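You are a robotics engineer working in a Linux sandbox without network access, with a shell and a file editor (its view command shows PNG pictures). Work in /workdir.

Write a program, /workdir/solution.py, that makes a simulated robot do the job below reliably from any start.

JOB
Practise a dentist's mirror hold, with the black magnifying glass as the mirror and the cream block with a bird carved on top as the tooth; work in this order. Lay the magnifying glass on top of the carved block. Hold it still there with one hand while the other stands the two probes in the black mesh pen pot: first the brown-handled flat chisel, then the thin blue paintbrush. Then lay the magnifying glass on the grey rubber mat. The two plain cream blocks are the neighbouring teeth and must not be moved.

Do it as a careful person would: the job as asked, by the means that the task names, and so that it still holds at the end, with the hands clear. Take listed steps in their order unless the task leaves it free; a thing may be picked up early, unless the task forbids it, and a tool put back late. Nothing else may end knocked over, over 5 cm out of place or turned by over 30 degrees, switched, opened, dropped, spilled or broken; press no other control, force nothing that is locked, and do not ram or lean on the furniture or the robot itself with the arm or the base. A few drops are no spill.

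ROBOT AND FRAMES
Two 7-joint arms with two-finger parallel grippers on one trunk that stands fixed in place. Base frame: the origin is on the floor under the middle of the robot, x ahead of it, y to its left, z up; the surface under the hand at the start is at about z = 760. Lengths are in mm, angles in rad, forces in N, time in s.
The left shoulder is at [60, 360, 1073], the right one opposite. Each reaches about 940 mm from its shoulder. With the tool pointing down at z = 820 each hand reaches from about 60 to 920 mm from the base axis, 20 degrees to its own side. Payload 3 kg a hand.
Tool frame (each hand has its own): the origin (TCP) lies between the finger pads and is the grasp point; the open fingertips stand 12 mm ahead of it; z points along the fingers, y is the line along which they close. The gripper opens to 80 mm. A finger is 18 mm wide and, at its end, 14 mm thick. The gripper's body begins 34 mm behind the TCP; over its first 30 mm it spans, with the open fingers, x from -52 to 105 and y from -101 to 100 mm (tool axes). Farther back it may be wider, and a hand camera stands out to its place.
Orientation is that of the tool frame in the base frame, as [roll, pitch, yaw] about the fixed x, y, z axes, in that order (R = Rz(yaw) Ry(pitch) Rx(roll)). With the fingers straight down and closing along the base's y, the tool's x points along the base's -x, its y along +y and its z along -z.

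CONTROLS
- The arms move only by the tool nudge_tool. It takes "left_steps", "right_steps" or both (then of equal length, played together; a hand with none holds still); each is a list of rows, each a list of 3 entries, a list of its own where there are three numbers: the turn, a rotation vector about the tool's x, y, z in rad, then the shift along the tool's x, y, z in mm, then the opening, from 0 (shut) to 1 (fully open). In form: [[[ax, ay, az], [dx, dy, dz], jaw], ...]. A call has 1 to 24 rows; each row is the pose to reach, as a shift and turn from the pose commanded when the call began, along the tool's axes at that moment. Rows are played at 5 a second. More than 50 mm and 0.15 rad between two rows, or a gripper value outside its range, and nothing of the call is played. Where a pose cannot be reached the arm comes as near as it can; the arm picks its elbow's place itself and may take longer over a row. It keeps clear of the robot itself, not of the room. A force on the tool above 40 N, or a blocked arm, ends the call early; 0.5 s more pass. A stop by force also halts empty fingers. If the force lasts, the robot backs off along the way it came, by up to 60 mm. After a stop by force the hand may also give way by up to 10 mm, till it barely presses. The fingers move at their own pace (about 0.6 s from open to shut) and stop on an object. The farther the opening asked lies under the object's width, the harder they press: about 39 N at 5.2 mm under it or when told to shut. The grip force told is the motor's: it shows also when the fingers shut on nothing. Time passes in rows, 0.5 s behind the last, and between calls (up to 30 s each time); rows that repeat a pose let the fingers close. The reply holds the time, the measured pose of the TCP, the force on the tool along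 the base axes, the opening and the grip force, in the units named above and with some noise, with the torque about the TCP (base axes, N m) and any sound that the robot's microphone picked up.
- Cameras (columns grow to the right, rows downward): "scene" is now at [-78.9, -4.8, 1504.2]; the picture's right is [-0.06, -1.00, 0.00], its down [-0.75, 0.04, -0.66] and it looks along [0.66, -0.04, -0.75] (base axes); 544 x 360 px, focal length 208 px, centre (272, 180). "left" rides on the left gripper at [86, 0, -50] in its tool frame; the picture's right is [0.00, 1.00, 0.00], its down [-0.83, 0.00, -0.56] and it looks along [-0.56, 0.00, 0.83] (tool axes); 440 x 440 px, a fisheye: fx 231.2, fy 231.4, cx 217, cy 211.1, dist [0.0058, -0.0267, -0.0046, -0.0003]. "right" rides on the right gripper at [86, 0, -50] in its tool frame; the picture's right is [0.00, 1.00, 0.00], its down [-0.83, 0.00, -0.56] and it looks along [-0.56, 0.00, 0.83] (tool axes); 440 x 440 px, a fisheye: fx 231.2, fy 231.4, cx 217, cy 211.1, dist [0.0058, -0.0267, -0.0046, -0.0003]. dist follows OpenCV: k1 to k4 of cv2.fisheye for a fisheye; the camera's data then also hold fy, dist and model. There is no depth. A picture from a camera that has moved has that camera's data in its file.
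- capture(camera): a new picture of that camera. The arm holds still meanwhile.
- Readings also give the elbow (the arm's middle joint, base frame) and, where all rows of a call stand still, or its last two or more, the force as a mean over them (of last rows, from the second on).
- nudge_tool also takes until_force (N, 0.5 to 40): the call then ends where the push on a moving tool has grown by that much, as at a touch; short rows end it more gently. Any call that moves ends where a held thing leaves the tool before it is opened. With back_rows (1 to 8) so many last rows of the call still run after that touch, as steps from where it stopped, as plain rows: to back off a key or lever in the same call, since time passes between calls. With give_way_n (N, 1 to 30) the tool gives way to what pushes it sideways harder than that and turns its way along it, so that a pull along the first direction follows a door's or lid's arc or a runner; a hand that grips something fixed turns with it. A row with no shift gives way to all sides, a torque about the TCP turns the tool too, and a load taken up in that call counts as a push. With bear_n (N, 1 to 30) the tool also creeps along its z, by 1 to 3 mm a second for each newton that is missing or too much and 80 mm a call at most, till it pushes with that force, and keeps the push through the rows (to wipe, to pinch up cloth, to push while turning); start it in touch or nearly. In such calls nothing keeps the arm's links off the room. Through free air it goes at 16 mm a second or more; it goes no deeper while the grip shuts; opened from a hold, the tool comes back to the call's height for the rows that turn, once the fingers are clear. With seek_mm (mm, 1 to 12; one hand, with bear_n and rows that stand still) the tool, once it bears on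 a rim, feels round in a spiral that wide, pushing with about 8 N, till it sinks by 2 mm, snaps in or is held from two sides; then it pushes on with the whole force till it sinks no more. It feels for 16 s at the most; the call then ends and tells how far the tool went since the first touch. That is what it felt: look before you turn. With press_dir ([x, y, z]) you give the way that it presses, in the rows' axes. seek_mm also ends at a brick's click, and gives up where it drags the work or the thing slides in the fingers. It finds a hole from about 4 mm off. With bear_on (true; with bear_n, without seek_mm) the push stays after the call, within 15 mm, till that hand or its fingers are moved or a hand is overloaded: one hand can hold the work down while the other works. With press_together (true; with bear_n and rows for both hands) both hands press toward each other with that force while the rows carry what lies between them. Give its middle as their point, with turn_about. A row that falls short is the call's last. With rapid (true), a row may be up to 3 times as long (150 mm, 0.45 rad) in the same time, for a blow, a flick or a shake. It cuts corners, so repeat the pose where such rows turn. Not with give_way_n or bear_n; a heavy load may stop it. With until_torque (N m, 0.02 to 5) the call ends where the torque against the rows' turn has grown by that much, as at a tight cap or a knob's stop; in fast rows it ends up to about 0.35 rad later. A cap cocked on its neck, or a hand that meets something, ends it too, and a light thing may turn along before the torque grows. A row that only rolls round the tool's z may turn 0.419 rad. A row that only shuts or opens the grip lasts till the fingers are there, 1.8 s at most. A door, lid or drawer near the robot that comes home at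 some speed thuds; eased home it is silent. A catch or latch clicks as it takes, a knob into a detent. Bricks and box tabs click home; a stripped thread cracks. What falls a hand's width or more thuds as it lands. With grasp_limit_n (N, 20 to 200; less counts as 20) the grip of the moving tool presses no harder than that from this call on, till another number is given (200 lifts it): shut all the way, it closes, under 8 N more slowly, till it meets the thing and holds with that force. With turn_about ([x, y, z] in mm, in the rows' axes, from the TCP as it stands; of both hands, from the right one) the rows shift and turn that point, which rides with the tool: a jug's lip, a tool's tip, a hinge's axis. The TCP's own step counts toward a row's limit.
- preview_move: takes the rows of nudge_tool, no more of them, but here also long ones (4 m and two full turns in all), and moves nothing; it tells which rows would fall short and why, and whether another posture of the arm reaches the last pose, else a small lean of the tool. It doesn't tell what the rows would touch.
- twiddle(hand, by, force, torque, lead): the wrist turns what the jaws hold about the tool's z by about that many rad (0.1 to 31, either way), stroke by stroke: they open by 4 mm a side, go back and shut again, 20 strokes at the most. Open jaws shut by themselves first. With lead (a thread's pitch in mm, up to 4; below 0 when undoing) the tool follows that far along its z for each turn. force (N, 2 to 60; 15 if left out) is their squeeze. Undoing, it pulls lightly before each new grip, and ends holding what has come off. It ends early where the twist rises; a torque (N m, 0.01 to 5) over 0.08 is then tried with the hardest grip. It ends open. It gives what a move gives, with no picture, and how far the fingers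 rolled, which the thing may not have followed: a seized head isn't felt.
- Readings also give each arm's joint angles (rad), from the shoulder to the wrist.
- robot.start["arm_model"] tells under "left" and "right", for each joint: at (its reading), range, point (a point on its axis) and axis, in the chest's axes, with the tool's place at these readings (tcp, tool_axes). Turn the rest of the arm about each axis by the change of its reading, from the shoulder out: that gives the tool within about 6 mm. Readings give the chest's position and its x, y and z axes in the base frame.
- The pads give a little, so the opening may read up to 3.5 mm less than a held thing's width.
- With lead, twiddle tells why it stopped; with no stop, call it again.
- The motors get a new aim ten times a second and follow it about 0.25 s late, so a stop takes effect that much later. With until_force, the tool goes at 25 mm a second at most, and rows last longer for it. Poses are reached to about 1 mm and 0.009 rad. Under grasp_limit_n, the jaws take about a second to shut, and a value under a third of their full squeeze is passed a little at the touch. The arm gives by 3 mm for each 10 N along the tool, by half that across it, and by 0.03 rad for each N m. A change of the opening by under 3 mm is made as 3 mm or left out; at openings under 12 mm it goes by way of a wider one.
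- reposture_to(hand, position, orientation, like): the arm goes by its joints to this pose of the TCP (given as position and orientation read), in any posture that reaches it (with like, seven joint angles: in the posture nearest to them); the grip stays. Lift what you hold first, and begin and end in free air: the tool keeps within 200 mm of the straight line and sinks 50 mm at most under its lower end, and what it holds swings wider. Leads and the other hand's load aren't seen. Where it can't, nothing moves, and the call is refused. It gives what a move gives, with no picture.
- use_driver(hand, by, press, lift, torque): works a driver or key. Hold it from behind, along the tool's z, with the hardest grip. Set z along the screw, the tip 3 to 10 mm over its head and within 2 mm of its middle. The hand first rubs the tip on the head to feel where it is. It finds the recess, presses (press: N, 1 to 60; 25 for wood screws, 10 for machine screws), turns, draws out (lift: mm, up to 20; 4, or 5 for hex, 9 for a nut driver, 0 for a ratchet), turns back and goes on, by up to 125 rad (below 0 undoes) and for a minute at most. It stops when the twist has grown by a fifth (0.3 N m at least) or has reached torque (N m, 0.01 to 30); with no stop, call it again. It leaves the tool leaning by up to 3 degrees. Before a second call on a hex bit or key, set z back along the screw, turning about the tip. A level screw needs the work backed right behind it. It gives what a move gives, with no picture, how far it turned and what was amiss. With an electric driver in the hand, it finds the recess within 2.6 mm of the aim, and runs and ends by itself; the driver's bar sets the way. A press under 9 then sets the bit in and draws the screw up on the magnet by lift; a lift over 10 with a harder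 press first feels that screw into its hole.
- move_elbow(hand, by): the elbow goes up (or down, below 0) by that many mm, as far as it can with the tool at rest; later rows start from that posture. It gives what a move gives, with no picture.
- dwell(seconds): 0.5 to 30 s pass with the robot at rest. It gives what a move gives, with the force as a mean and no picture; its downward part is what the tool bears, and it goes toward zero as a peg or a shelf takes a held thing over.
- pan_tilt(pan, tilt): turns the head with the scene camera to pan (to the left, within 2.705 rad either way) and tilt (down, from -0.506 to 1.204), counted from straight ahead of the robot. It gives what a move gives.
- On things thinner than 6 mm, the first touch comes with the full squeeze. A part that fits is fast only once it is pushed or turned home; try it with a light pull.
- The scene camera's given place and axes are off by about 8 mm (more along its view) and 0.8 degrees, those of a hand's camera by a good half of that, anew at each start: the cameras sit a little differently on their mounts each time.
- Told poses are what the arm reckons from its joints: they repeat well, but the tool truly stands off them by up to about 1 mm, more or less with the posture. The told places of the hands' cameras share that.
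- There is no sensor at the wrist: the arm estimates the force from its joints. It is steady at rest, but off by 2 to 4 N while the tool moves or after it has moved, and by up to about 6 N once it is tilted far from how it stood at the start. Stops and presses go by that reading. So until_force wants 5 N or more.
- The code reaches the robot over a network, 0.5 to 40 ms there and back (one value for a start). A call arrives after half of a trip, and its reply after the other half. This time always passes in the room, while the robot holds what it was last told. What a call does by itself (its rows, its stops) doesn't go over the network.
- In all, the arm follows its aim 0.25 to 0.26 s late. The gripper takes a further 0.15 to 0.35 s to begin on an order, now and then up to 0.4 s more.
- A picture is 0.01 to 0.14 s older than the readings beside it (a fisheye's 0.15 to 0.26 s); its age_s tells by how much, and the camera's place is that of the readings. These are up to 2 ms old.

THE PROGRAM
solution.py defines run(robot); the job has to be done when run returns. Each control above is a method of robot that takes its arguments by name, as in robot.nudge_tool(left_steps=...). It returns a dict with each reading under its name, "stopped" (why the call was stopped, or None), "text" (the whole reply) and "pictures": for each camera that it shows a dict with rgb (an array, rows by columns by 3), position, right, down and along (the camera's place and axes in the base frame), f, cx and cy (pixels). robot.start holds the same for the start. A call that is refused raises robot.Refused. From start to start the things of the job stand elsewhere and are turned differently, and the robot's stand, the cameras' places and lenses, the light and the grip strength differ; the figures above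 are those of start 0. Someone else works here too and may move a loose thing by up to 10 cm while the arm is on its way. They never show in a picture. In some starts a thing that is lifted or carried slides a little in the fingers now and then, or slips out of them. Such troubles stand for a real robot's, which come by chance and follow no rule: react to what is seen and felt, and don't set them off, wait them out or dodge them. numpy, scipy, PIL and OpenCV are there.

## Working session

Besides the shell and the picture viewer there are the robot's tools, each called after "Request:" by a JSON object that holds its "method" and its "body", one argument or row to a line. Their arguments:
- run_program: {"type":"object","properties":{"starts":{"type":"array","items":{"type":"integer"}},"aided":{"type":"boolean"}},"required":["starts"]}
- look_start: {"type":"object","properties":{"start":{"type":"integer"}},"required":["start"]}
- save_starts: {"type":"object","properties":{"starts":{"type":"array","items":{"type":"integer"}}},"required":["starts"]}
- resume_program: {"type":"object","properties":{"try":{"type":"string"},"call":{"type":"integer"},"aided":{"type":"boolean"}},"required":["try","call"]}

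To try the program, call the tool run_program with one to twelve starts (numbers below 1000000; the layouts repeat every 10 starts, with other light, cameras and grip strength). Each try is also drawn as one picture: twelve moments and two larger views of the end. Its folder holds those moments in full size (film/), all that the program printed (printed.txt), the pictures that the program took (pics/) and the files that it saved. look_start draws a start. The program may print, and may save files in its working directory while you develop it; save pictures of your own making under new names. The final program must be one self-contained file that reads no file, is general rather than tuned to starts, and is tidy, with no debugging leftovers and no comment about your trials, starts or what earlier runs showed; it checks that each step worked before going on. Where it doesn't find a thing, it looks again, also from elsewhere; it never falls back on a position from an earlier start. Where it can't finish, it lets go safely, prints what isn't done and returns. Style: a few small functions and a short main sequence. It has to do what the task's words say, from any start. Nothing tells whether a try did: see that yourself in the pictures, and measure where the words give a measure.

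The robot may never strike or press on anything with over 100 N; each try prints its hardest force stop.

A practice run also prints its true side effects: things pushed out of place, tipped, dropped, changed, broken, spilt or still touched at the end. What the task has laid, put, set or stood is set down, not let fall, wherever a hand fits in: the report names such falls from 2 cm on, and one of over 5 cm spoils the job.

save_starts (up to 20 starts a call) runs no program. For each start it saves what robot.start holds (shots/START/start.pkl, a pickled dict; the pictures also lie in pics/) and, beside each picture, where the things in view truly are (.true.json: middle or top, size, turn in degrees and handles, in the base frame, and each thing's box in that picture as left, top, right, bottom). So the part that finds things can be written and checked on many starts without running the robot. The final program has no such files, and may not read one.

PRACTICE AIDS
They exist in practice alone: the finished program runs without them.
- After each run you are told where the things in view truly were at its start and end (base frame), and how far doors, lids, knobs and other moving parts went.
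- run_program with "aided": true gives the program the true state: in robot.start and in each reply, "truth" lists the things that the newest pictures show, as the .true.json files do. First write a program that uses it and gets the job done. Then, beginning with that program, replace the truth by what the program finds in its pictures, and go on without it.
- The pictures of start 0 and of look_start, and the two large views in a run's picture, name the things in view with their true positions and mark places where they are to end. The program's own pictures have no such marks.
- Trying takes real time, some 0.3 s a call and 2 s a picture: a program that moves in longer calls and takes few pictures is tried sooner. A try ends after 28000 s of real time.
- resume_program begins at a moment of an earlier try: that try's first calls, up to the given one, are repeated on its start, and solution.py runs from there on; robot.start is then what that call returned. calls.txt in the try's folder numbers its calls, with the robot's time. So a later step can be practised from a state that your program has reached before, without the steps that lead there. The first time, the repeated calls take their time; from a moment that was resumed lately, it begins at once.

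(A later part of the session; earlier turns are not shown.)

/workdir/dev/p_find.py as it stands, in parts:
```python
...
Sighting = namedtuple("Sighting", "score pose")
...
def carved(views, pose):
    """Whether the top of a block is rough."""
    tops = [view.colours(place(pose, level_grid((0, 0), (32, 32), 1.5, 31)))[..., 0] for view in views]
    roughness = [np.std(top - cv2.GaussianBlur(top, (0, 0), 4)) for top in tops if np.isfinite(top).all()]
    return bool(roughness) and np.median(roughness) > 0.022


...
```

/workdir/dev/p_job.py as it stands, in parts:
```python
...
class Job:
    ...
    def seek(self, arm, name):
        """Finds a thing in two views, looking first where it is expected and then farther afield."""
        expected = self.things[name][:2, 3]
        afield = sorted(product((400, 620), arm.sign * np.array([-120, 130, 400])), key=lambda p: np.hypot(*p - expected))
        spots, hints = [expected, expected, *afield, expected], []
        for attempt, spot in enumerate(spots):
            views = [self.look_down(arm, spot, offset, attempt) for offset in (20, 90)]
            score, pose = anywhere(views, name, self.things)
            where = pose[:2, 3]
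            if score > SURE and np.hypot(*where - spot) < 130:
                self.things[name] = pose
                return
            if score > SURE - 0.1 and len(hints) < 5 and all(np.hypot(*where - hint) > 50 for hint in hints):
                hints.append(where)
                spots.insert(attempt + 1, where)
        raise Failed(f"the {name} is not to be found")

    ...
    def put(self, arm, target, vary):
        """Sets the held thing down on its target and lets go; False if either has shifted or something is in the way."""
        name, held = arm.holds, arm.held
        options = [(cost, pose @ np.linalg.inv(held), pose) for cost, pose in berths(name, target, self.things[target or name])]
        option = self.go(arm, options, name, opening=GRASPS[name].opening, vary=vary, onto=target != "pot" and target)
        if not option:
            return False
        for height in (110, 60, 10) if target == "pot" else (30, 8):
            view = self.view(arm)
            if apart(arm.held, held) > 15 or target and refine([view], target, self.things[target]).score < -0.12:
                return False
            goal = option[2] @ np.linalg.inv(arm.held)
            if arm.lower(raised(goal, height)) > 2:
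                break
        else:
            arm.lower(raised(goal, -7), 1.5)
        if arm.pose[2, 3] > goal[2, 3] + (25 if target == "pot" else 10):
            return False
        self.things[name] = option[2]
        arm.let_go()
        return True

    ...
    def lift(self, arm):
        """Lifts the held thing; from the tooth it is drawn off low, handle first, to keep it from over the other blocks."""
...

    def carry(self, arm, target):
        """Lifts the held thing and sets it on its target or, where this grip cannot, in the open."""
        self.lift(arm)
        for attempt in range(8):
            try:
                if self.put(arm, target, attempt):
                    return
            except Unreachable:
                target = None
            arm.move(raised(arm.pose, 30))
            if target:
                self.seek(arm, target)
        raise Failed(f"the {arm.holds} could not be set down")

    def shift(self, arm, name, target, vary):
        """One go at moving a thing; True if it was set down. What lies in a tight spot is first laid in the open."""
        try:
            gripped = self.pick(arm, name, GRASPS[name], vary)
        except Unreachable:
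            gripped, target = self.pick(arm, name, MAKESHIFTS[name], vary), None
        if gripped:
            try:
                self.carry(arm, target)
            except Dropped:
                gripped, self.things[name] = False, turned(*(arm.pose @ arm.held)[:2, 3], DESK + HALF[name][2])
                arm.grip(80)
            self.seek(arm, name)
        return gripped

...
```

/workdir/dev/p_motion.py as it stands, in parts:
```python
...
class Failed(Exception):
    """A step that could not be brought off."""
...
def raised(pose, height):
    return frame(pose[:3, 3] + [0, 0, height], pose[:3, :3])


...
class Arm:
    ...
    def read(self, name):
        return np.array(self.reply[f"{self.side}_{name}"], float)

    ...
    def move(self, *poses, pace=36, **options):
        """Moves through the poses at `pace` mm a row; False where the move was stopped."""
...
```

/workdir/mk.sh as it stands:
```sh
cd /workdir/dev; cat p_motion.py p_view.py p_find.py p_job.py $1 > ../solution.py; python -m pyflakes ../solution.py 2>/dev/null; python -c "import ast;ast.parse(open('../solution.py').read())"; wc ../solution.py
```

```bash
cd /workdir; cat dev/p_motion.py dev/p_view.py
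```

```text
"""Dentist's mirror hold: the right hand lays and holds the magnifying glass, the left stands the probes.

Lengths are in mm. A thing's pose is that of its middle, with x toward the lens, the blade or the bristles.
"""
from collections import namedtuple
from contextlib import suppress
from itertools import combinations, product

import cv2
import numpy as np
from scipy.optimize import least_squares
from scipy.spatial import cKDTree
from scipy.spatial.transform import Rotation, Slerp

DESK = 760.0
DEG = np.pi / 180


class Failed(Exception):
    """A step that could not be brought off."""


class Unreachable(Failed):
    """No pose for a step is both clear and within reach."""


class Dropped(Failed):
    """The held thing has left the fingers."""


# Geometry

def frame(position, turn=np.eye(3)):
    pose = np.eye(4)
    pose[:3, :3], pose[:3, 3] = turn, position
    return pose


def turned(x, y, z, yaw=0.0, dip=0.0, roll=0.0):
    return frame([x, y, z], Rotation.from_euler("ZYX", [yaw, dip, roll], degrees=True).as_matrix())


def hand_pose(position, heading, lean=0.0):
    """Fingers down, with the camera facing `heading`; `lean` points the fingers that way too."""
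    return turned(*position, heading, 180 - lean)


def yaw_of(pose):
    return np.arctan2(pose[1, 0], pose[0, 0]) / DEG


def raised(pose, height):
    return frame(pose[:3, 3] + [0, 0, height], pose[:3, :3])


def place(pose, points):
    return np.asarray(points, float) @ pose[:3, :3].T + pose[:3, 3]


def apart(one, two):
    """How far two poses differ, a degree counting as a millimetre."""
    step = np.linalg.inv(one) @ two
    return np.hypot(np.linalg.norm(step[:3, 3]), Rotation.from_matrix(step[:3, :3]).magnitude() / DEG)


def box(xs, ys, zs, step=8):
    """Points on the faces of a box."""
    axes = [np.linspace(a, b, int((b - a) / step) + 2) for a, b in (xs, ys, zs)]
    points = np.stack(np.meshgrid(*axes), -1).reshape(-1, 3)
    return points[((points == points.min(0)) | (points == points.max(0))).any(1)]


def tube(radius, zs, x=0.0):
    return np.array([[x + radius * np.cos(a), radius * np.sin(a), z] for a in np.linspace(0, 2 * np.pi, 32)
                     for z in np.linspace(*zs, int((zs[1] - zs[0]) / 8) + 2)])


def fingers(opening):
    one = np.vstack([box((-9, 9), (0, 14), (-8, 12)), box((-10, 10), (8, 27), (-34, -8))]) + [0, opening / 2, 0]
    return np.array([one, one * [1, -1, 1]])


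PALM = np.vstack([box((-23, 23), (-101, 101), (-100, -34), 12), box((-53, -23), (-19, 19), (-82, -42)),
                  place(turned(95, 0, -63, dip=-34), box(*[(-16, 16)] * 3)), tube(46, (-250, -100))[::3]])
SHAPES = {"tooth": box((-45, 45), (-45, 45), (-31, 31)), "pot": tube(40, (-49, 49)),
          "mat": box((-75, 75), (-75, 75), (-1.5, 1.5), 200),
          "glass": np.vstack([tube(41, (-9, 9), 54), box((-95, 12), (-11, 11), (-9, 9))]),
          "chisel": np.vstack([box((-75, 33), (-9, 9), (-10.5, 10.5)), box((33, 75), (-6, 6), (-2, 2))]),
          "brush": box((-112, 112), (-3, 3), (-4.5, 4.5))}
FOOT = {"glass": 1, "chisel": 1, "brush": -1}
HALF = {name: shape.max(0) for name, shape in SHAPES.items()}


def grounded(name, pose):
    return raised(pose, DESK - place(pose, SHAPES[name])[:, 2].min())


# Arms

class Arm:
    """One arm: its readings, its kinematics and its moves."""

    def __init__(self, robot, side, readings):
        self.robot, self.side, self.sign = robot, side, 1 if side == "left" else -1
        self.reply, self.opening, self.mount, self.cast = readings, 80, np.eye(4), 0
        self.holds, self.held = None, None
        model = robot.start["arm_model"][side]
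        chest = frame(robot.start["chest position"], np.array(robot.start["chest axes"]).T)
        self.at, self.limits = np.array(model["at"]), np.array(model["range"])
        self.points = place(chest, model["point"])
        self.axes = np.array(model["axis"]) @ chest[:3, :3].T
        self.axes /= np.linalg.norm(self.axes, axis=1, keepdims=True)
        self.tool = chest @ frame(model["tcp"], Rotation.from_matrix(np.array(model["tool_axes"]).T).as_matrix())

    def read(self, name):
        return np.array(self.reply[f"{self.side}_{name}"], float)

    @property
    def pose(self):
        return frame(self.read("position"), Rotation.from_euler("xyz", self.read("orientation")).as_matrix())

    def body(self, opening):
        """Points on the hand and on what it holds, in the tool frame."""
        return np.vstack([PALM, *fingers(opening)] + ([place(self.held, SHAPES[self.holds])] if self.holds else []))

    def forward(self, joints):
        """Tool poses, joint points and joint axes for rows of joint angles."""
        motion = np.tile(np.eye(4), (len(joints), 1, 1))
        points, axes = [], []
        for point, axis, angle in zip(self.points, self.axes, (joints - self.at).T):
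            points.append(motion[:, :3, :3] @ point + motion[:, :3, 3])
            axes.append(motion[:, :3, :3] @ axis)
            step = np.tile(np.eye(4), (len(joints), 1, 1))
            step[:, :3, :3] = Rotation.from_rotvec(angle[:, None] * axis).as_matrix()
            step[:, :3, 3] = point - step[:, :3, :3] @ point
            motion = motion @ step
        return motion @ self.tool, np.stack(points, 1), np.stack(axes, 1)

    def solve(self, goals, joints):
        """Elbow-up joint angles for the goals, and how strained each posture is (inf: out of reach)."""
        low, high = self.limits.T
        for turn in range(60):
            poses, points, axes = self.forward(joints)
            twist = Rotation.from_matrix(goals[:, :3, :3] @ poses[:, :3, :3].transpose(0, 2, 1)).as_rotvec()
            miss = np.hstack([(goals[:, :3, 3] - poses[:, :3, 3]) / 400, twist])
            jacobian = np.concatenate([np.cross(axes, poses[:, None, :3, 3] - points) / 400, axes], 2)
            inverse = jacobian @ np.linalg.inv(jacobian.transpose(0, 2, 1) @ jacobian + 1e-3 * np.eye(6))
            crowding = np.maximum(low + 0.35 - joints, 0) - np.maximum(joints - high + 0.35, 0)
            ease = (crowding - joints * [0, 0, 0.15, 0, 0, 0, 0]) * (turn < 52)
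            step = ease + np.einsum("nij,nj->ni", inverse, miss - np.einsum("nij,ni->nj", jacobian, ease))
            joints = np.clip(joints + step / np.maximum(1, 3 * np.abs(step).max(1, keepdims=True)), low, high)
        strain = (30 * (crowding ** 2).sum(1) + (np.maximum(1250 - points[:, 3, 2], 0) / 100) ** 2
                  + 4 * np.maximum(np.abs(joints[:, 4]) - 1.5, 0))
        fits = (np.abs(miss).max(1) < 0.005) & (np.minimum(joints - low, high - joints).min(1) > 0.04)
        return joints, np.where(fits, strain, np.inf)

    def bones(self, joints):
        """Points along the forearm and the wrist."""
        poses, points, _ = self.forward(joints)
        chain = np.stack([points[:, 3], points[:, 4], *(poses[:, :3, 3] - d * poses[:, :3, 2] for d in (207, 120))], 1)
        return np.concatenate([chain[:, :-1] * (1 - k) + chain[:, 1:] * k for k in np.linspace(0, 1, 6)], 1)

    def postures(self, goals, hovers, other):
        """Up to three postures over each goal, one for each way of winding the wrist, and their costs."""
        bearing = -self.sign * np.arctan2(*(goals[0, :2, 3] - self.points[0, :2])[::-1])
        seeds = np.tile([[bearing, 0.3, 0, 2.5, 0, 0.9, roll] for roll in (-2.8, -0.8, 1.2)], (len(goals), 1))
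        down, strain = self.solve(np.repeat(goals, 3, 0), seeds)
        up, strain_up = self.solve(np.repeat(hovers, 3, 0), down)
        column = [[*self.points[0, :2], z] for z in np.arange(DESK, self.points[0, 2] + 40, 40)]
        fixed = cKDTree(np.vstack([other.bones(other.read("joint angles")[None])[0], column]))
        room = fixed.query(np.concatenate([self.bones(down), self.bones(up)], 1))[0].min(1)
        return up, (strain + strain_up + (np.maximum(200 - room, 0) / 30) ** 2 + np.abs(up - down).max(1) ** 2
                    + 0.15 * np.abs(up - self.read("joint angles")).sum(1))

    def sweep(self, joints):
        """The poses that the tool passes when the joints turn evenly to a posture."""
        start = self.solve(self.pose[None], self.read("joint angles")[None])[0][0]
        return self.forward(np.linspace(start, joints, 18))[0]

    def rows(self, poses):
        rows, last = [], np.zeros(3)
        for step in np.linalg.inv(self.pose) @ np.array(poses):
            turn = Rotation.from_matrix(step[:3, :3]).as_rotvec()
            if np.linalg.norm(turn - last) > np.pi:
                turn *= 1 - 2 * np.pi / np.linalg.norm(turn)
            rows.append([turn.tolist(), step[:3, 3].tolist(), self.opening / 80])
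            last = turn
        return {f"{self.side}_steps": rows}

    def can(self, poses):
        return "short" not in self.robot.preview_move(**self.rows(poses))["text"]

    def play(self, poses, **options):
        self.reply.update(self.robot.nudge_tool(**self.rows(poses), **options))
        if self.holds and self.read("gripper_width") < 2:
            raise Dropped(f"the {self.holds} slipped from the fingers")
        return not self.reply["stopped"] and "out of reach" not in self.reply["text"]

    def move(self, *poses, pace=36, **options):
        """Moves through the poses at `pace` mm a row; False where the move was stopped."""
        poses = np.array([self.pose, *poses])
        turns = Rotation.from_matrix(poses[:, :3, :3])
        legs = np.maximum(np.linalg.norm(np.diff(poses[:, :3, 3], axis=0), axis=1) / pace,
                          (turns[:-1].inv() * turns[1:]).magnitude() / 0.12)
        marks = np.cumsum([0, *(legs + 1e-3)])
        times = np.linspace(0, marks[-1], int(marks[-1]) + 2)[1:]
        path = [frame([np.interp(t, marks, axis) for axis in poses[:, :3, 3].T], turn)
                for t, turn in zip(times, Slerp(marks, turns)(times).as_matrix())]
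        return all(self.play(path[first:first + 24], **options) for first in range(0, len(path), 24))

    def lower(self, goal, pace=5):
        """Sinks gently to the goal and returns by how much a touch, felt twice, kept it higher."""
        if not self.move(goal, pace=pace, until_force=6) and self.pose[2, 3] > goal[2, 3] + 12:
            self.move(raised(self.pose, 6))
            self.move(goal, pace=2, until_force=7)
        return self.pose[2, 3] - goal[2, 3]

    def grip(self, opening):
        self.opening, self.holds = opening, None
        self.play([self.pose] * 2)

    def let_go(self):
        self.grip(min(80, self.read("gripper_width") + 30))
        self.move(self.pose @ turned(0, 0, -25), self.pose @ turned(0, 0, -60), pace=20)
        self.grip(80)

    def picture(self):
        """A picture from the settled hand, and the parts of the hand that stand in it."""
        self.reply.update(self.robot.dwell(seconds=0.5))
        parts = [*fingers(self.read("gripper_width"))] + [box((-22, 22), (y, y + 26), (-70, -35)) for y in range(-104, 104, 26)]
        return self.robot.capture(camera=self.side)["pictures"][self.side], [place(self.pose, part) for part in parts]


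# Pictures

class View:
    """One picture of a hand's camera, as (bright, blue, purple) log colours to be looked up at points of the room."""

    def __init__(self, picture, covers, mount=np.eye(4), cast=0):
        self.lens = picture
        self.camera = frame(picture["position"], np.array([picture[k] for k in ("right", "down", "along")]).T) @ mount
        self.spot = self.camera[:2, 3] + 150 * self.camera[:2, 2]
        logs = np.log(cv2.GaussianBlur(np.float32(picture["rgb"]), (0, 0), 0.7) + 12)
        self.colour = np.float32(logs @ np.array([[1 / 3] * 3, [-1, 0, 1], [0.5, -1, 0.5]]).T - cast)
        rows, columns = np.indices(logs.shape[:2])
        self.colour[np.hypot(columns - picture["cx"], rows - picture["cy"]) > 0.975 * picture["f"]] = np.nan
        self.hide(covers)

    def hide(self, covers):
        hidden = np.zeros(self.colour.shape[:2], np.uint8)
        for points in covers:
            cv2.fillConvexPoly(hidden, cv2.convexHull(self.pixels(points).round().astype(np.int32)), 1)
        self.colour[cv2.dilate(hidden, np.ones((7, 7))) > 0] = np.nan

    def pixels(self, points):
        lens = self.lens
        ray = (points - self.camera[:3, 3]) @ self.camera[:3, :3]
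        off = np.hypot(ray[..., :1], ray[..., 1:2]) + 1e-9
        angle = np.minimum(np.arctan2(off, ray[..., 2:]), 1.4)
        bent = angle * np.polyval([*lens["dist"][::-1], 1], angle ** 2)
        return np.float32(ray[..., :2] * bent / off * [lens["f"], lens["fy"]] + [lens["cx"], lens["cy"]])

    def colours(self, points):
        """The colours at rows by columns of points; nan where the camera does not see them."""
        return cv2.remap(self.colour, self.pixels(points), None, cv2.INTER_LINEAR, borderValue=(np.nan,) * 3)


def level_grid(middle, reach, step, height):
    xs, ys = (np.arange(m - r, m + r, step) for m, r in zip(middle, reach))
    return np.stack(np.broadcast_arrays(xs[None], ys[:, None], height), -1)


def shifted(values):
    """Poses for small shifts and turns, the turns in mm at an arm of 500."""
    poses = np.tile(np.eye(4), (*values.shape[:-1], 1, 1))
    poses[..., :3, :3], poses[..., :3, 3] = Rotation.from_rotvec(values[..., 3:] / 500).as_matrix(), values[..., :3]
    return poses


def mount_error(views):
    """How a camera sits on its mount: the correction under which its views agree on the grain of the desk."""
    grid = level_grid(views[-1].camera[:2, 3] + [180, 0], (300, 380), 2, DESK)
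    greys = [view.colours(grid)[..., 0] for view in views]
    grains = [grey - cv2.GaussianBlur(grey, (0, 0), 4) for grey in greys]
    pairs = []
    for a, b in combinations(range(len(views)), 2):
        one, two = (np.uint8(np.clip(np.nan_to_num(grains[k]) * 600, -127, 127) + 128) for k in (a, b))
        both = cv2.erode(np.uint8(np.isfinite(grains[a] + grains[b])), np.ones((15, 15)))
        here = cv2.goodFeaturesToTrack(one, 500, 0.002, 9, mask=both, blockSize=11)
        if here is None:
            continue
        there, found, miss = cv2.calcOpticalFlowPyrLK(one, two, here, None, maxLevel=2)
        good = (found[:, 0] > 0) & (miss[:, 0] < np.median(miss))
        pairs.append([(views[k].camera, place(np.linalg.inv(views[k].camera), grid[0, 0] + 2 * np.c_[p[good, 0], np.zeros(good.sum())]))
                      for k, p in ((a, here), (b, there))])

    def hits(camera, rays):
        rays = rays @ camera[:3, :3].T
        return camera[:2, 3] + rays[:, :2] * (DESK - camera[2, 3]) / rays[:, 2:]

    def misses(values):
        gaps = [np.subtract(*(hits(camera @ shifted(values), rays) for camera, rays in pair)).ravel() for pair in pairs]
        gaps = np.concatenate(gaps)
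        return np.concatenate([np.sign(gaps) * np.sqrt(np.log1p((gaps / scale) ** 2)), values / 3])

    values = np.zeros(6)
    for scale in (4, 1.5, 0.6):
        values = least_squares(misses, values).x
    return shifted(values)


def desk_colour(views):
    grid = level_grid((520, views[-1].camera[1, 3]), (220, 250), 8, DESK)
    return np.nanmedian([view.colours(grid) for view in views], (0, 1, 2))


def bystanders(views):
    """Points at the height of the palm that every view shows bright, so that something may stand there."""
    grid = level_grid((560, 0), (340, 640), 8, DESK + 55)
    greys = np.array([view.colours(grid)[..., 0] for view in views])
    return grid[((greys > 0.45).sum(0) > 1) & ~(greys < 0.45).any(0)]
```

```bash
cd /workdir; cat dev/p_find.py; cat dev/p_truth.py; cat dev/brief.sh
```

```text
# Finding things

# A paint is a colour, told against that of the desk, and how much a step in each of its three parts counts.
PAINTS = {"black": (-0.19, 0.47, 0, 5.5, 7.5, 40), "mesh": (-0.23, 0.56, 0.01, 4.5, 5, 13),
          "brown": (0.25, 0.08, 0.06, 4.2, 5.5, 40), "blade": (-0.8, 0.33, 0.05, 1.9, 5.5, 18),
          "steel": (1.4, 0.3, 0, 3, 1.7, 4), "blue": (0, 1.1, 0.02, 2.4, 3.8, 20), "hair": (0.15, -0.4, -0.05, 3.5, 7, 11),
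          "grey": (-0.05, 0.6, -0.02, 5, 5.5, 20), "cream": (1, 0.1, 0.03, 3, 3, 7)}


def edge(point, tangent, paint, radius=0.0, depth=99.0):
    """A narrow and a wide pair of probes across the edge that lies `radius` beside the point."""
    return [[*point, *tangent, radius, depth, gap, *PAINTS[paint]] for gap in (1.5, 4)]


def rod(xs, radii, paint, count):
    """Both flanks of a round part that lies along x."""
    return [row for x in np.linspace(xs[0], xs[-1], count) for side in (1, -1) for radius in [np.interp(x, xs, radii)]
            for row in edge((x, 0, 0), (side, 0, 0), paint, radius, radius)]


def end(x, side, paint):
    """Where a part ends toward +x (side 1) or -x (side -1)."""
    return 2 * edge((x, 0, 0), (0, -side, 0), paint)


def hoop(x, z, radius, paint, count, wall=0.0):
    """The edge of a level disc, or both edges of a ring with so thick a wall."""
    return [row for a in np.arange(count) * 2 * np.pi / count for side in ((1, -1) if wall else (1,))
            for row in edge((x + radius * np.cos(a), radius * np.sin(a), z), (side * np.sin(a), -side * np.cos(a), 0),
                            paint, wall / 2, wall / 2 or 99)]


def square(half, z, paint):
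    return [row for c, s in ((1, 0), (0, 1), (-1, 0), (0, -1)) for k in (-0.85, -0.3, 0.3, 0.85)
            for row in edge((half * (c - k * s), half * (s + k * c), z), (s, -c, 0), paint)]


OUTLINES = {name: np.array(rows, float) for name, rows in {
    "glass": rod((-85, -65, -45, -15, 8), (10, 11.3, 10.3, 7.5, 8.3), "black", 9) + end(-95, -1, "black")
             + hoop(53.5, 0, 38.5, "black", 10, 6),
    "chisel": rod((-68, -50, 20, 28), (10, 11, 11, 9.5), "brown", 7) + end(-75, -1, "brown") + end(33, 1, "brown")
              + rod((48, 62), (6, 6), "blade", 2) + end(66, 1, "blade") + rod((70, 70), (6, 6), "steel", 1) + end(75, 1, "steel"),
    "brush": rod((-107, -50, 20, 50), (1.9, 3.6, 4.8, 4.2), "blue", 9) + end(-112, -1, "blue") + end(54, 1, "blue")
             + rod((60, 80), (3.5, 2.8), "steel", 2) + rod((92, 102), (3.2, 2.6), "hair", 2) + end(86, -1, "hair"),
    "pot": hoop(0, -46, 43, "mesh", 16) + hoop(0, 46, 39, "mesh", 12, 4),
    "mat": square(75, 1, "grey"),
    "tooth": square(45, 30, "cream") + square(45, -27, "cream")}.items()}
TURNS = {"glass": range(0, 360, 5), "chisel": range(0, 360, 5), "brush": range(0, 360, 3),
         "pot": [0], "mat": range(-45, 45, 5), "tooth": range(-45, 45, 5)}
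Sighting = namedtuple("Sighting", "score pose")
LEVEL, SIDEWAYS, ASLANT = (4, 4, 0, 0, 0, 20), (1, 4, 0, 0, 0, 20), (5, 5, 8, 0, 70, 25)
PROPPED, SNUG, LOOSE = (4, 4, 5, 70, 60, 20), (0.7, 0.7, 0.7, 0, 4, 4), (3, 0.7, 0.7, 0, 80, 4)
SURE = 0.5


def probes(outline, poses, eye):
    """Where the outline's inner and outer probes lie for each pose, as seen from the eye."""
    turn = poses[:, :3, :3].transpose(0, 2, 1)
    points = outline[:, 0:3] @ turn + poses[:, None, :3, 3]
    across = np.cross(outline[:, 3:6] @ turn, points - eye)
    across /= np.linalg.norm(across, axis=2, keepdims=True)
    radius, depth = outline[:, 6:7], outline[:, 7:8]
    gap = outline[:, 8:9] * np.linalg.norm(points - eye, axis=2, keepdims=True) / 230
    return points + across * (radius - np.minimum(gap, depth)), points + across * (radius + gap)


def unlike(one, two, weights):
    return np.sqrt((((one - two) * weights) ** 2).sum(-1))


def match(views, name, poses):
    """How well the views show a thing at each pose, from -1 to 1: sharp edges with its own paint inside."""
    outline = OUTLINES[name]
    paint, weights = outline[:, 9:12], outline[:, 12:]
    total, seen = 0, 0.25 * len(outline)
    for view in views:
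        inner, outer = (view.colours(side) for side in probes(outline, poses, view.camera[:3, 3]))
        contrast = np.minimum(unlike(outer, paint, weights) + 1.3 * unlike(inner, outer, weights), 7)
        votes = np.tanh(1 + contrast - 2 * unlike(inner, paint, weights))
        say = min(1, (380 / np.linalg.norm(poses[0, :3, 3] - view.camera[:3, 3])) ** 4)
        total, seen = total + say * np.nansum(votes, 1), seen + say * np.isfinite(votes).sum(1)
    return total / seen


def scan(view, name, starts, reach, count=20, step=3, rim=141):
    """The likeliest poses among the starts, each shifted over a level window."""
    outline, middle, size, layers = OUTLINES[name], starts[0, :2, 3], 2 * reach // step, {}

    def layer(point, paint):
        key = round(point[2] / 5) * 5, *paint
        if key not in layers:
            colours = view.colours(level_grid(middle, (reach + rim,) * 2, step, key[0]))
            layers[key] = np.int16(127 * np.minimum(unlike(np.nan_to_num(colours), paint[:3], paint[3:]), 4.5))
        x, y = np.clip(np.round((point[:2] - middle + rim) / step), 0, 2 * rim // step).astype(int)
        return layers[key][y:y + size, x:x + size]

    scores = np.zeros((len(starts), size, size), np.int16)
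    for score, inner, outer in zip(scores, *probes(outline, starts, starts[0, :3, 3] + [1, 0, 400])):
        for a, b, paint in zip(inner, outer, outline[:, 9:].tolist()):
            score += cv2.subtract(layer(b, paint), layer(a, paint), dtype=cv2.CV_8S)
    best, found = scores.max(0), []
    for _ in range(count):
        y, x = np.unravel_index(best.argmax(), best.shape)
        found.append(turned(x * step - reach, y * step - reach, 0) @ starts[scores[:, y, x].argmax()])
        cv2.circle(best, (int(x), int(y)), 6, -9999, -1)
    return found


def refine(views, name, pose, spread=LEVEL, pivot=0.0, stay=0.002):
    """The best match near a pose, and its pose; `spread` is along and about the thing's own axes."""
    random = np.random.default_rng(0)
    steps = np.vstack([np.zeros(6), random.normal(size=(140, 6))])
    for _ in range(7):
        poses = pose @ turned(pivot, 0, 0) @ shifted(steps * spread) @ turned(-pivot, 0, 0)
        scores = match(views, name, poses) - stay * steps ** 2 @ np.sign(spread)
        best = steps[np.argsort(-scores)[:10]]
        steps = np.vstack([best, best[:3].mean(0) + random.normal(size=(50, 10)) @ (best - best.mean(0)) / 2.5])
    pose = poses[scores.argmax()]
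    beside = match(views, name, np.array([pose @ turned(x, y, 0) for x, y in product((-18, 18), repeat=2)]))
    return Sighting(scores.max() - max(beside.mean(), 0), pose)


def spun(name, pose):
    """The pose, turned about the upright through its middle in all ways that look different."""
    return np.array([turned(*pose[:3, 3], yaw) @ turned(*-pose[:3, 3]) @ pose for yaw in TURNS[name]])


def sightings(views, name, windows, count, spread=LEVEL):
    """The best few sightings in (view, starts, reach) windows, the best first; one at the edge of reach ranks lower."""
    poses = [pose for view, starts, reach in windows for pose in scan(view, name, starts, reach)]
    poses.sort(key=lambda pose: -match(views, name, pose[None])[0])
    return sorted((refine(views, name, pose, spread) for pose in poses[:count]),
                  key=lambda seen: max(np.hypot(*seen.pose[:2, 3]) - 720, 0) / 500 - seen.score)


def on_desk(views, name, count):
    windows = [(view, spun(name, turned(*view.spot, DESK + HALF[name][2])), 240) for view in views]
    return sightings(views, name, windows, count)


def carved(views, pose):
    """Whether the top of a block is rough."""
    tops = [view.colours(place(pose, level_grid((0, 0), (32, 32), 1.5, 31)))[..., 0] for view in views]
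    roughness = [np.std(top - cv2.GaussianBlur(top, (0, 0), 4)) for top in tops if np.isfinite(top).all()]
    return bool(roughness) and np.median(roughness) > 0.022


def filled(views, pot):
    """Whether the steepest view shows something brown over the blue-grey floor of the pot."""
    view = min(views, key=lambda view: np.linalg.norm((view.camera - pot)[:2, 3]))
    blue = view.colours(place(pot, [tube(radius, (-46, -46)) for radius in (10, 17, 23, 28)]))[..., 1]
    return np.ptp(np.percentile(blue, (4, 80))) > 0.21


def standing(name, x, y, z, yaw, dip):
    """A probe with its foot on the floor of a pot whose middle is at x, y, z."""
    foot = FOOT[name]
    return turned(x, y, z - 46, yaw, foot * dip) @ turned(-foot * HALF[name][0], 0, 0)


def leaning(views, name):
    """Sightings of a thing that is propped up on another, with its lowest point on the desk."""
    slants = [(0, -25), (0, 25)] + [(-48, -10), (48, -10)] * (name == "glass")
    poses = [turned(*views[0].spot, 0, 0, dip, roll) for roll, dip in slants]
    return [seen for pose in poses for seen in sightings(views, name, [(views[0], spun(name, grounded(name, pose)), 180)], 3, PROPPED)
            if abs(place(seen.pose, SHAPES[name])[:, 2].min() - DESK) < 12]


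def anywhere(views, name, things):
    """The likeliest sighting of a thing, on the desk, on the tooth, in the pot or leaning; nearness counts for it."""
    found = [refine(views, name, things[name])] + on_desk(views, name, 12)[:4]
    if name == "glass":
        starts = spun(name, raised(frame(things["tooth"][:3, 3]), 38.5))
        found += sightings(views, name, [(view, starts, 75) for view in views], 4)[:1]
    if name in ("chisel", "brush"):
        starts = np.array([standing(name, *things["pot"][:3, 3], yaw, dip) for dip in range(80, 50, -5) for yaw in range(0, 360, 10)])
        score, pose = sightings(views, name, [(view, starts, 36) for view in views], 6, ASLANT)[0]
        found.append(Sighting(score + (0.1 if name == "brush" else 0.35 if filled(views, things["pot"]) else -0.15), pose))
    if name in FOOT and max(seen.score for seen in found) < 0.65:
        found += [Sighting(score - 0.05, pose) for score, pose in leaning(views, name)]
    found = [Sighting(score + 0.15 * np.exp(-np.linalg.norm((pose - things[name])[:2, 3]) / 120), pose)
             for score, pose in found if name != "tooth" or carved(views, pose)]
    return max(found + [Sighting(-1, things[name])], key=lambda seen: seen.score)


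def tracked(view, name, pose):
    """Where one view shows a thing that was last seen at this pose."""
    near, far = refine([view], name, pose, SIDEWAYS), sightings([view], name, [(view, spun(name, pose), 105)], 3)[0]
    return far if far.score > near.score + 0.15 else near


def in_hand(view, name, tool, held):
    """How a thing sits between the fingers, which let it slide and pivot; as before unless the view clearly differs."""
    same = refine([view], name, tool @ held, SNUG)
    slid = refine([view], name, tool @ held, LOOSE, -held[:3, 3] @ held[:3, 0], 0.01)
    clear = slid.score > max(same.score + (0.14 if name == "glass" else 0.05), 0.2)
    return np.linalg.inv(tool) @ slid.pose if clear else held

import pickle,sys,time
KEY={'magnifying glass':'glass','carved bird block':'tooth','flat chisel':'chisel','pen pot':'pot','art brush':'brush','rubber carving mat':'mat','plain basswood block':'block'}
LOG=[]; STATE={}; _print=print; _F=open('dbg.txt','w')
def dbg(*a): _print(*a,file=_F,flush=True)
def _err(name,P):
    for e in LOG[::-1][:10]:
        t=[t for t in e['truth'] if KEY.get(t['name'])==name]
        if t: return 'err %s yaw %.0f'%((P[:3,3]-t[0]['centre']).round(),(yaw_of(P)-t[0]['yaw']+(45 if name in('tooth','mat') else 180))%(90 if name in('tooth','mat') else 360)-(45 if name in('tooth','mat') else 180))
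    return ''
_picture=Arm.picture
def picture(arm):
    class Spy:
        def __getattr__(s,k): return getattr(STATE['robot'],k)
        def capture(s,camera): STATE['r']=STATE['robot'].capture(camera=camera); return STATE['r']
    arm.robot=Spy(); pic,parts=_picture(arm); arm.robot=STATE['robot']; j=STATE['job']
    f=sys._getframe(1); st=[]
    while f:
        n=f.f_code.co_name; l=f.f_locals
        if n in('take','put','carry','seek','survey'):
            h={'seek':(250,330)[len(LOG)>0 and LOG[-1]['tag'].endswith(':250')],'take':0 if 'pose' in l and arm.opening<80 else l.get('height','')}.get(n,l.get('height',''))
            st.append(n+':'+str(l.get('name',arm.holds))+':'+str(l.get('target',''))+':'+str(h))
        f=f.f_back
    LOG.append(dict(tag=st[0] if st else '',cam=arm.side,pic=pic,truth=STATE['r'].get('truth',[]),pose=arm.pose,width=float(arm.read('gripper_width')),holds=arm.holds,held=arm.held,things=dict(j.things),time=arm.reply['time']))
    return pic,parts
Arm.picture=picture
_play=Arm.play
def play(arm,poses,**o):
    try: ok=_play(arm,poses,**o)
    except Dropped as e: dbg('   DROPPED',e,arm.reply['time'],arm.pose[:3,3].round()); raise
    if not ok:
        if 'as much as was asked' in str(arm.reply['stopped']): dbg('   touch %.1f above'%(arm.pose[2,3]-poses[-1][2,3]))
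        else: dbg('   !! stop',arm.side,arm.reply['time'],str(arm.reply['stopped'])[:110],'reach' if 'out of reach' in arm.reply['text'] else '',arm.pose[:3,3].round())
    return ok
Arm.play=play
def traced(name):
    f=getattr(Job,name)
    def g(s,arm,*a,**k):
        n=arm.holds or a[0]; r=f(s,arm,*a,**k); n=a[0] if name!='put' else n
        dbg(name,arm.side,n,[x for x in a[:1] if name=='put'],r,'t',arm.reply['time'],'w',arm.read('gripper_width'),'#%d'%(len(LOG)-1),s.things[n][:3,3].round(),_err(n,s.things[n]) if name!='put' else ''); return r
    setattr(Job,name,g)
traced('take'); traced('put'); traced('seek')
_plan=Job.plan
def plan(s,arm,options,skip,onto=None,opening=80,vary=0.):
    o,route=_plan(s,arm,options,skip,onto,opening,vary)
    if len(o)>2: dbg('   plan cost %.1f gap %.1f by %.0f heading %.0f'%(o[0],cKDTree(s.obstacles(skip,onto)).query(place(o[1],arm.body(opening)))[0].min(),cKDTree(s.bystanders).query(place(o[1],PALM))[0].min(),yaw_of(o[1]@turned(0,0,0,0,180))))
    return o,route
Job.plan=plan
def spy(name):
    f=globals()[name]
    def g(*a,**k):
        r=f(*a,**k)
        if name=='in_hand':
            if r is not a[3]: dbg('   slid',a[1],'#%d'%(len(LOG)-1),(np.linalg.inv(a[3])@r)[:3,3].round(1),round(apart(r,a[3]),1),_err(a[1],a[2]@r))
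        elif name=='on_desk':
            if len(a[0])>3: dbg('   survey',a[1],'%.2f'%r[0].score,'next %.2f'%max([x.score for x in r if np.linalg.norm((x.pose-r[0].pose)[:2,3])>30]+[-1]),_err(a[1],r[0].pose))
        elif name=='anywhere' or a[1]!='pot': dbg('   '+name,a[1],'%.2f'%r.score,r.pose[:3,3].round(),_err(a[1],r.pose))
        return r
    globals()[name]=g
for n in('in_hand','anywhere','tracked','on_desk'): spy(n)
_refine=refine
def refine(*a,**k):
    r=_refine(*a,**k); n=sys._getframe(1).f_code.co_name
    if n in('put','take'): dbg('   check',n,a[1],'%.2f'%r.score,'#%d'%(len(LOG)-1),'off %.0f'%np.linalg.norm((r.pose-a[2])[:2,3]))
    return r
_init=Job.__init__
def init(s,robot): _init(s,robot); STATE.update(robot=robot,job=s)
Job.__init__=init
_run=run
def run(robot):
    try: _run(robot)
    finally:
        dbg('neighbours',[p[:2,3].round().tolist() for p in STATE['job'].neighbours],'cpu %.0f'%time.process_time())
        pickle.dump(LOG,open('log.pkl','wb'))
for d in /workdir/runs/$1_*; do echo "== $d"; awk '/survey/{printf "%s %s/%s ",$2,$3,$5; next} /^neighbours/{print "\ncpu",$NF; next} /DROP|!!|False|slid|None\]/{printf "\n%s",substr($0,1,140); next} /anywhere/{if($3<0.65) printf "\n%s",substr($0,1,120); next} /check put/{if($4<0) printf "\n%s",$0; next} /check take|tracked/{ if($(2+($1=="check")+1)<0.3) printf "\n%s",$0; next} /plan cost/{if($5<12) printf "\n%s",$0}' $d/dbg.txt; done
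```

```bash
cd /workdir && python - <<'EOF'
import re
p='dev/p_find.py'; s=open(p).read()
s=s.replace('''def carved(views, pose):
    """Whether the top of a block is rough."""''','''def carved(views, pose, presumed=False):
    """Whether the top of a block is rough; as `presumed` where no view shows all of it."""''')
s=s.replace("    return bool(roughness) and np.median(roughness) > 0.022","    return np.median(roughness) > 0.022 if roughness else presumed")
s=s.replace('''    found = [Sighting(score + 0.15 * np.exp(-np.linalg.norm((pose - things[name])[:2, 3]) / 120), pose)
             for score, pose in found if name != "tooth" or carved(views, pose)]
''','''    gaps = [np.linalg.norm((pose - things[name])[:2, 3]) for _, pose in found]
    found = [Sighting(score + 0.15 * np.exp(-gap / 120), pose) for (score, pose), gap in zip(found, gaps)
             if name != "tooth" or carved(views, pose, gap < 20)]
''')
open(p,'w').write(s)
p='dev/p_motion.py'; s=open(p).read()
s=s.replace('''class Dropped(Failed):''','''class Missing(Failed):
    """A thing is nowhere to be seen."""


class Dropped(Failed):''')
open(p,'w').write(s)
p='dev/p_job.py'; s=open(p).read()
s=s.replace('raise Failed(f"the {name} is not to be found")','raise Missing(f"the {name} is not to be found")')
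old=s[s.index('    def carry(self, arm, target):'):s.index('    def shift(self')]
new='''    def carry(self, arm, target):
        """Lifts the held thing and sets it on its target or, where that fails with this grip, in the open."""
        self.lift(arm)
        for attempt in range(8):
            try:
                if self.put(arm, target, attempt):
                    return
                arm.move(raised(arm.pose, 30))
                target = target if attempt < 3 else None
                if target:
                    self.seek(arm, target)
            except (Unreachable, Missing):
                target = None
        raise Failed(f"the {arm.holds} could not be set down")

'''
s=s.replace(old,new)
s=s.replace('''(25 if target == "pot" else 10):''','''(10 if target in ("tooth", "mat") else 25):''')
open(p,'w').write(s)
EOF
sh mk.sh p_truth.py; ls runs | tail -5
```

```text
  942  5933 48819 ../solution.py
017_start30
018_start23
018_start26
019_start31
019_start36
```

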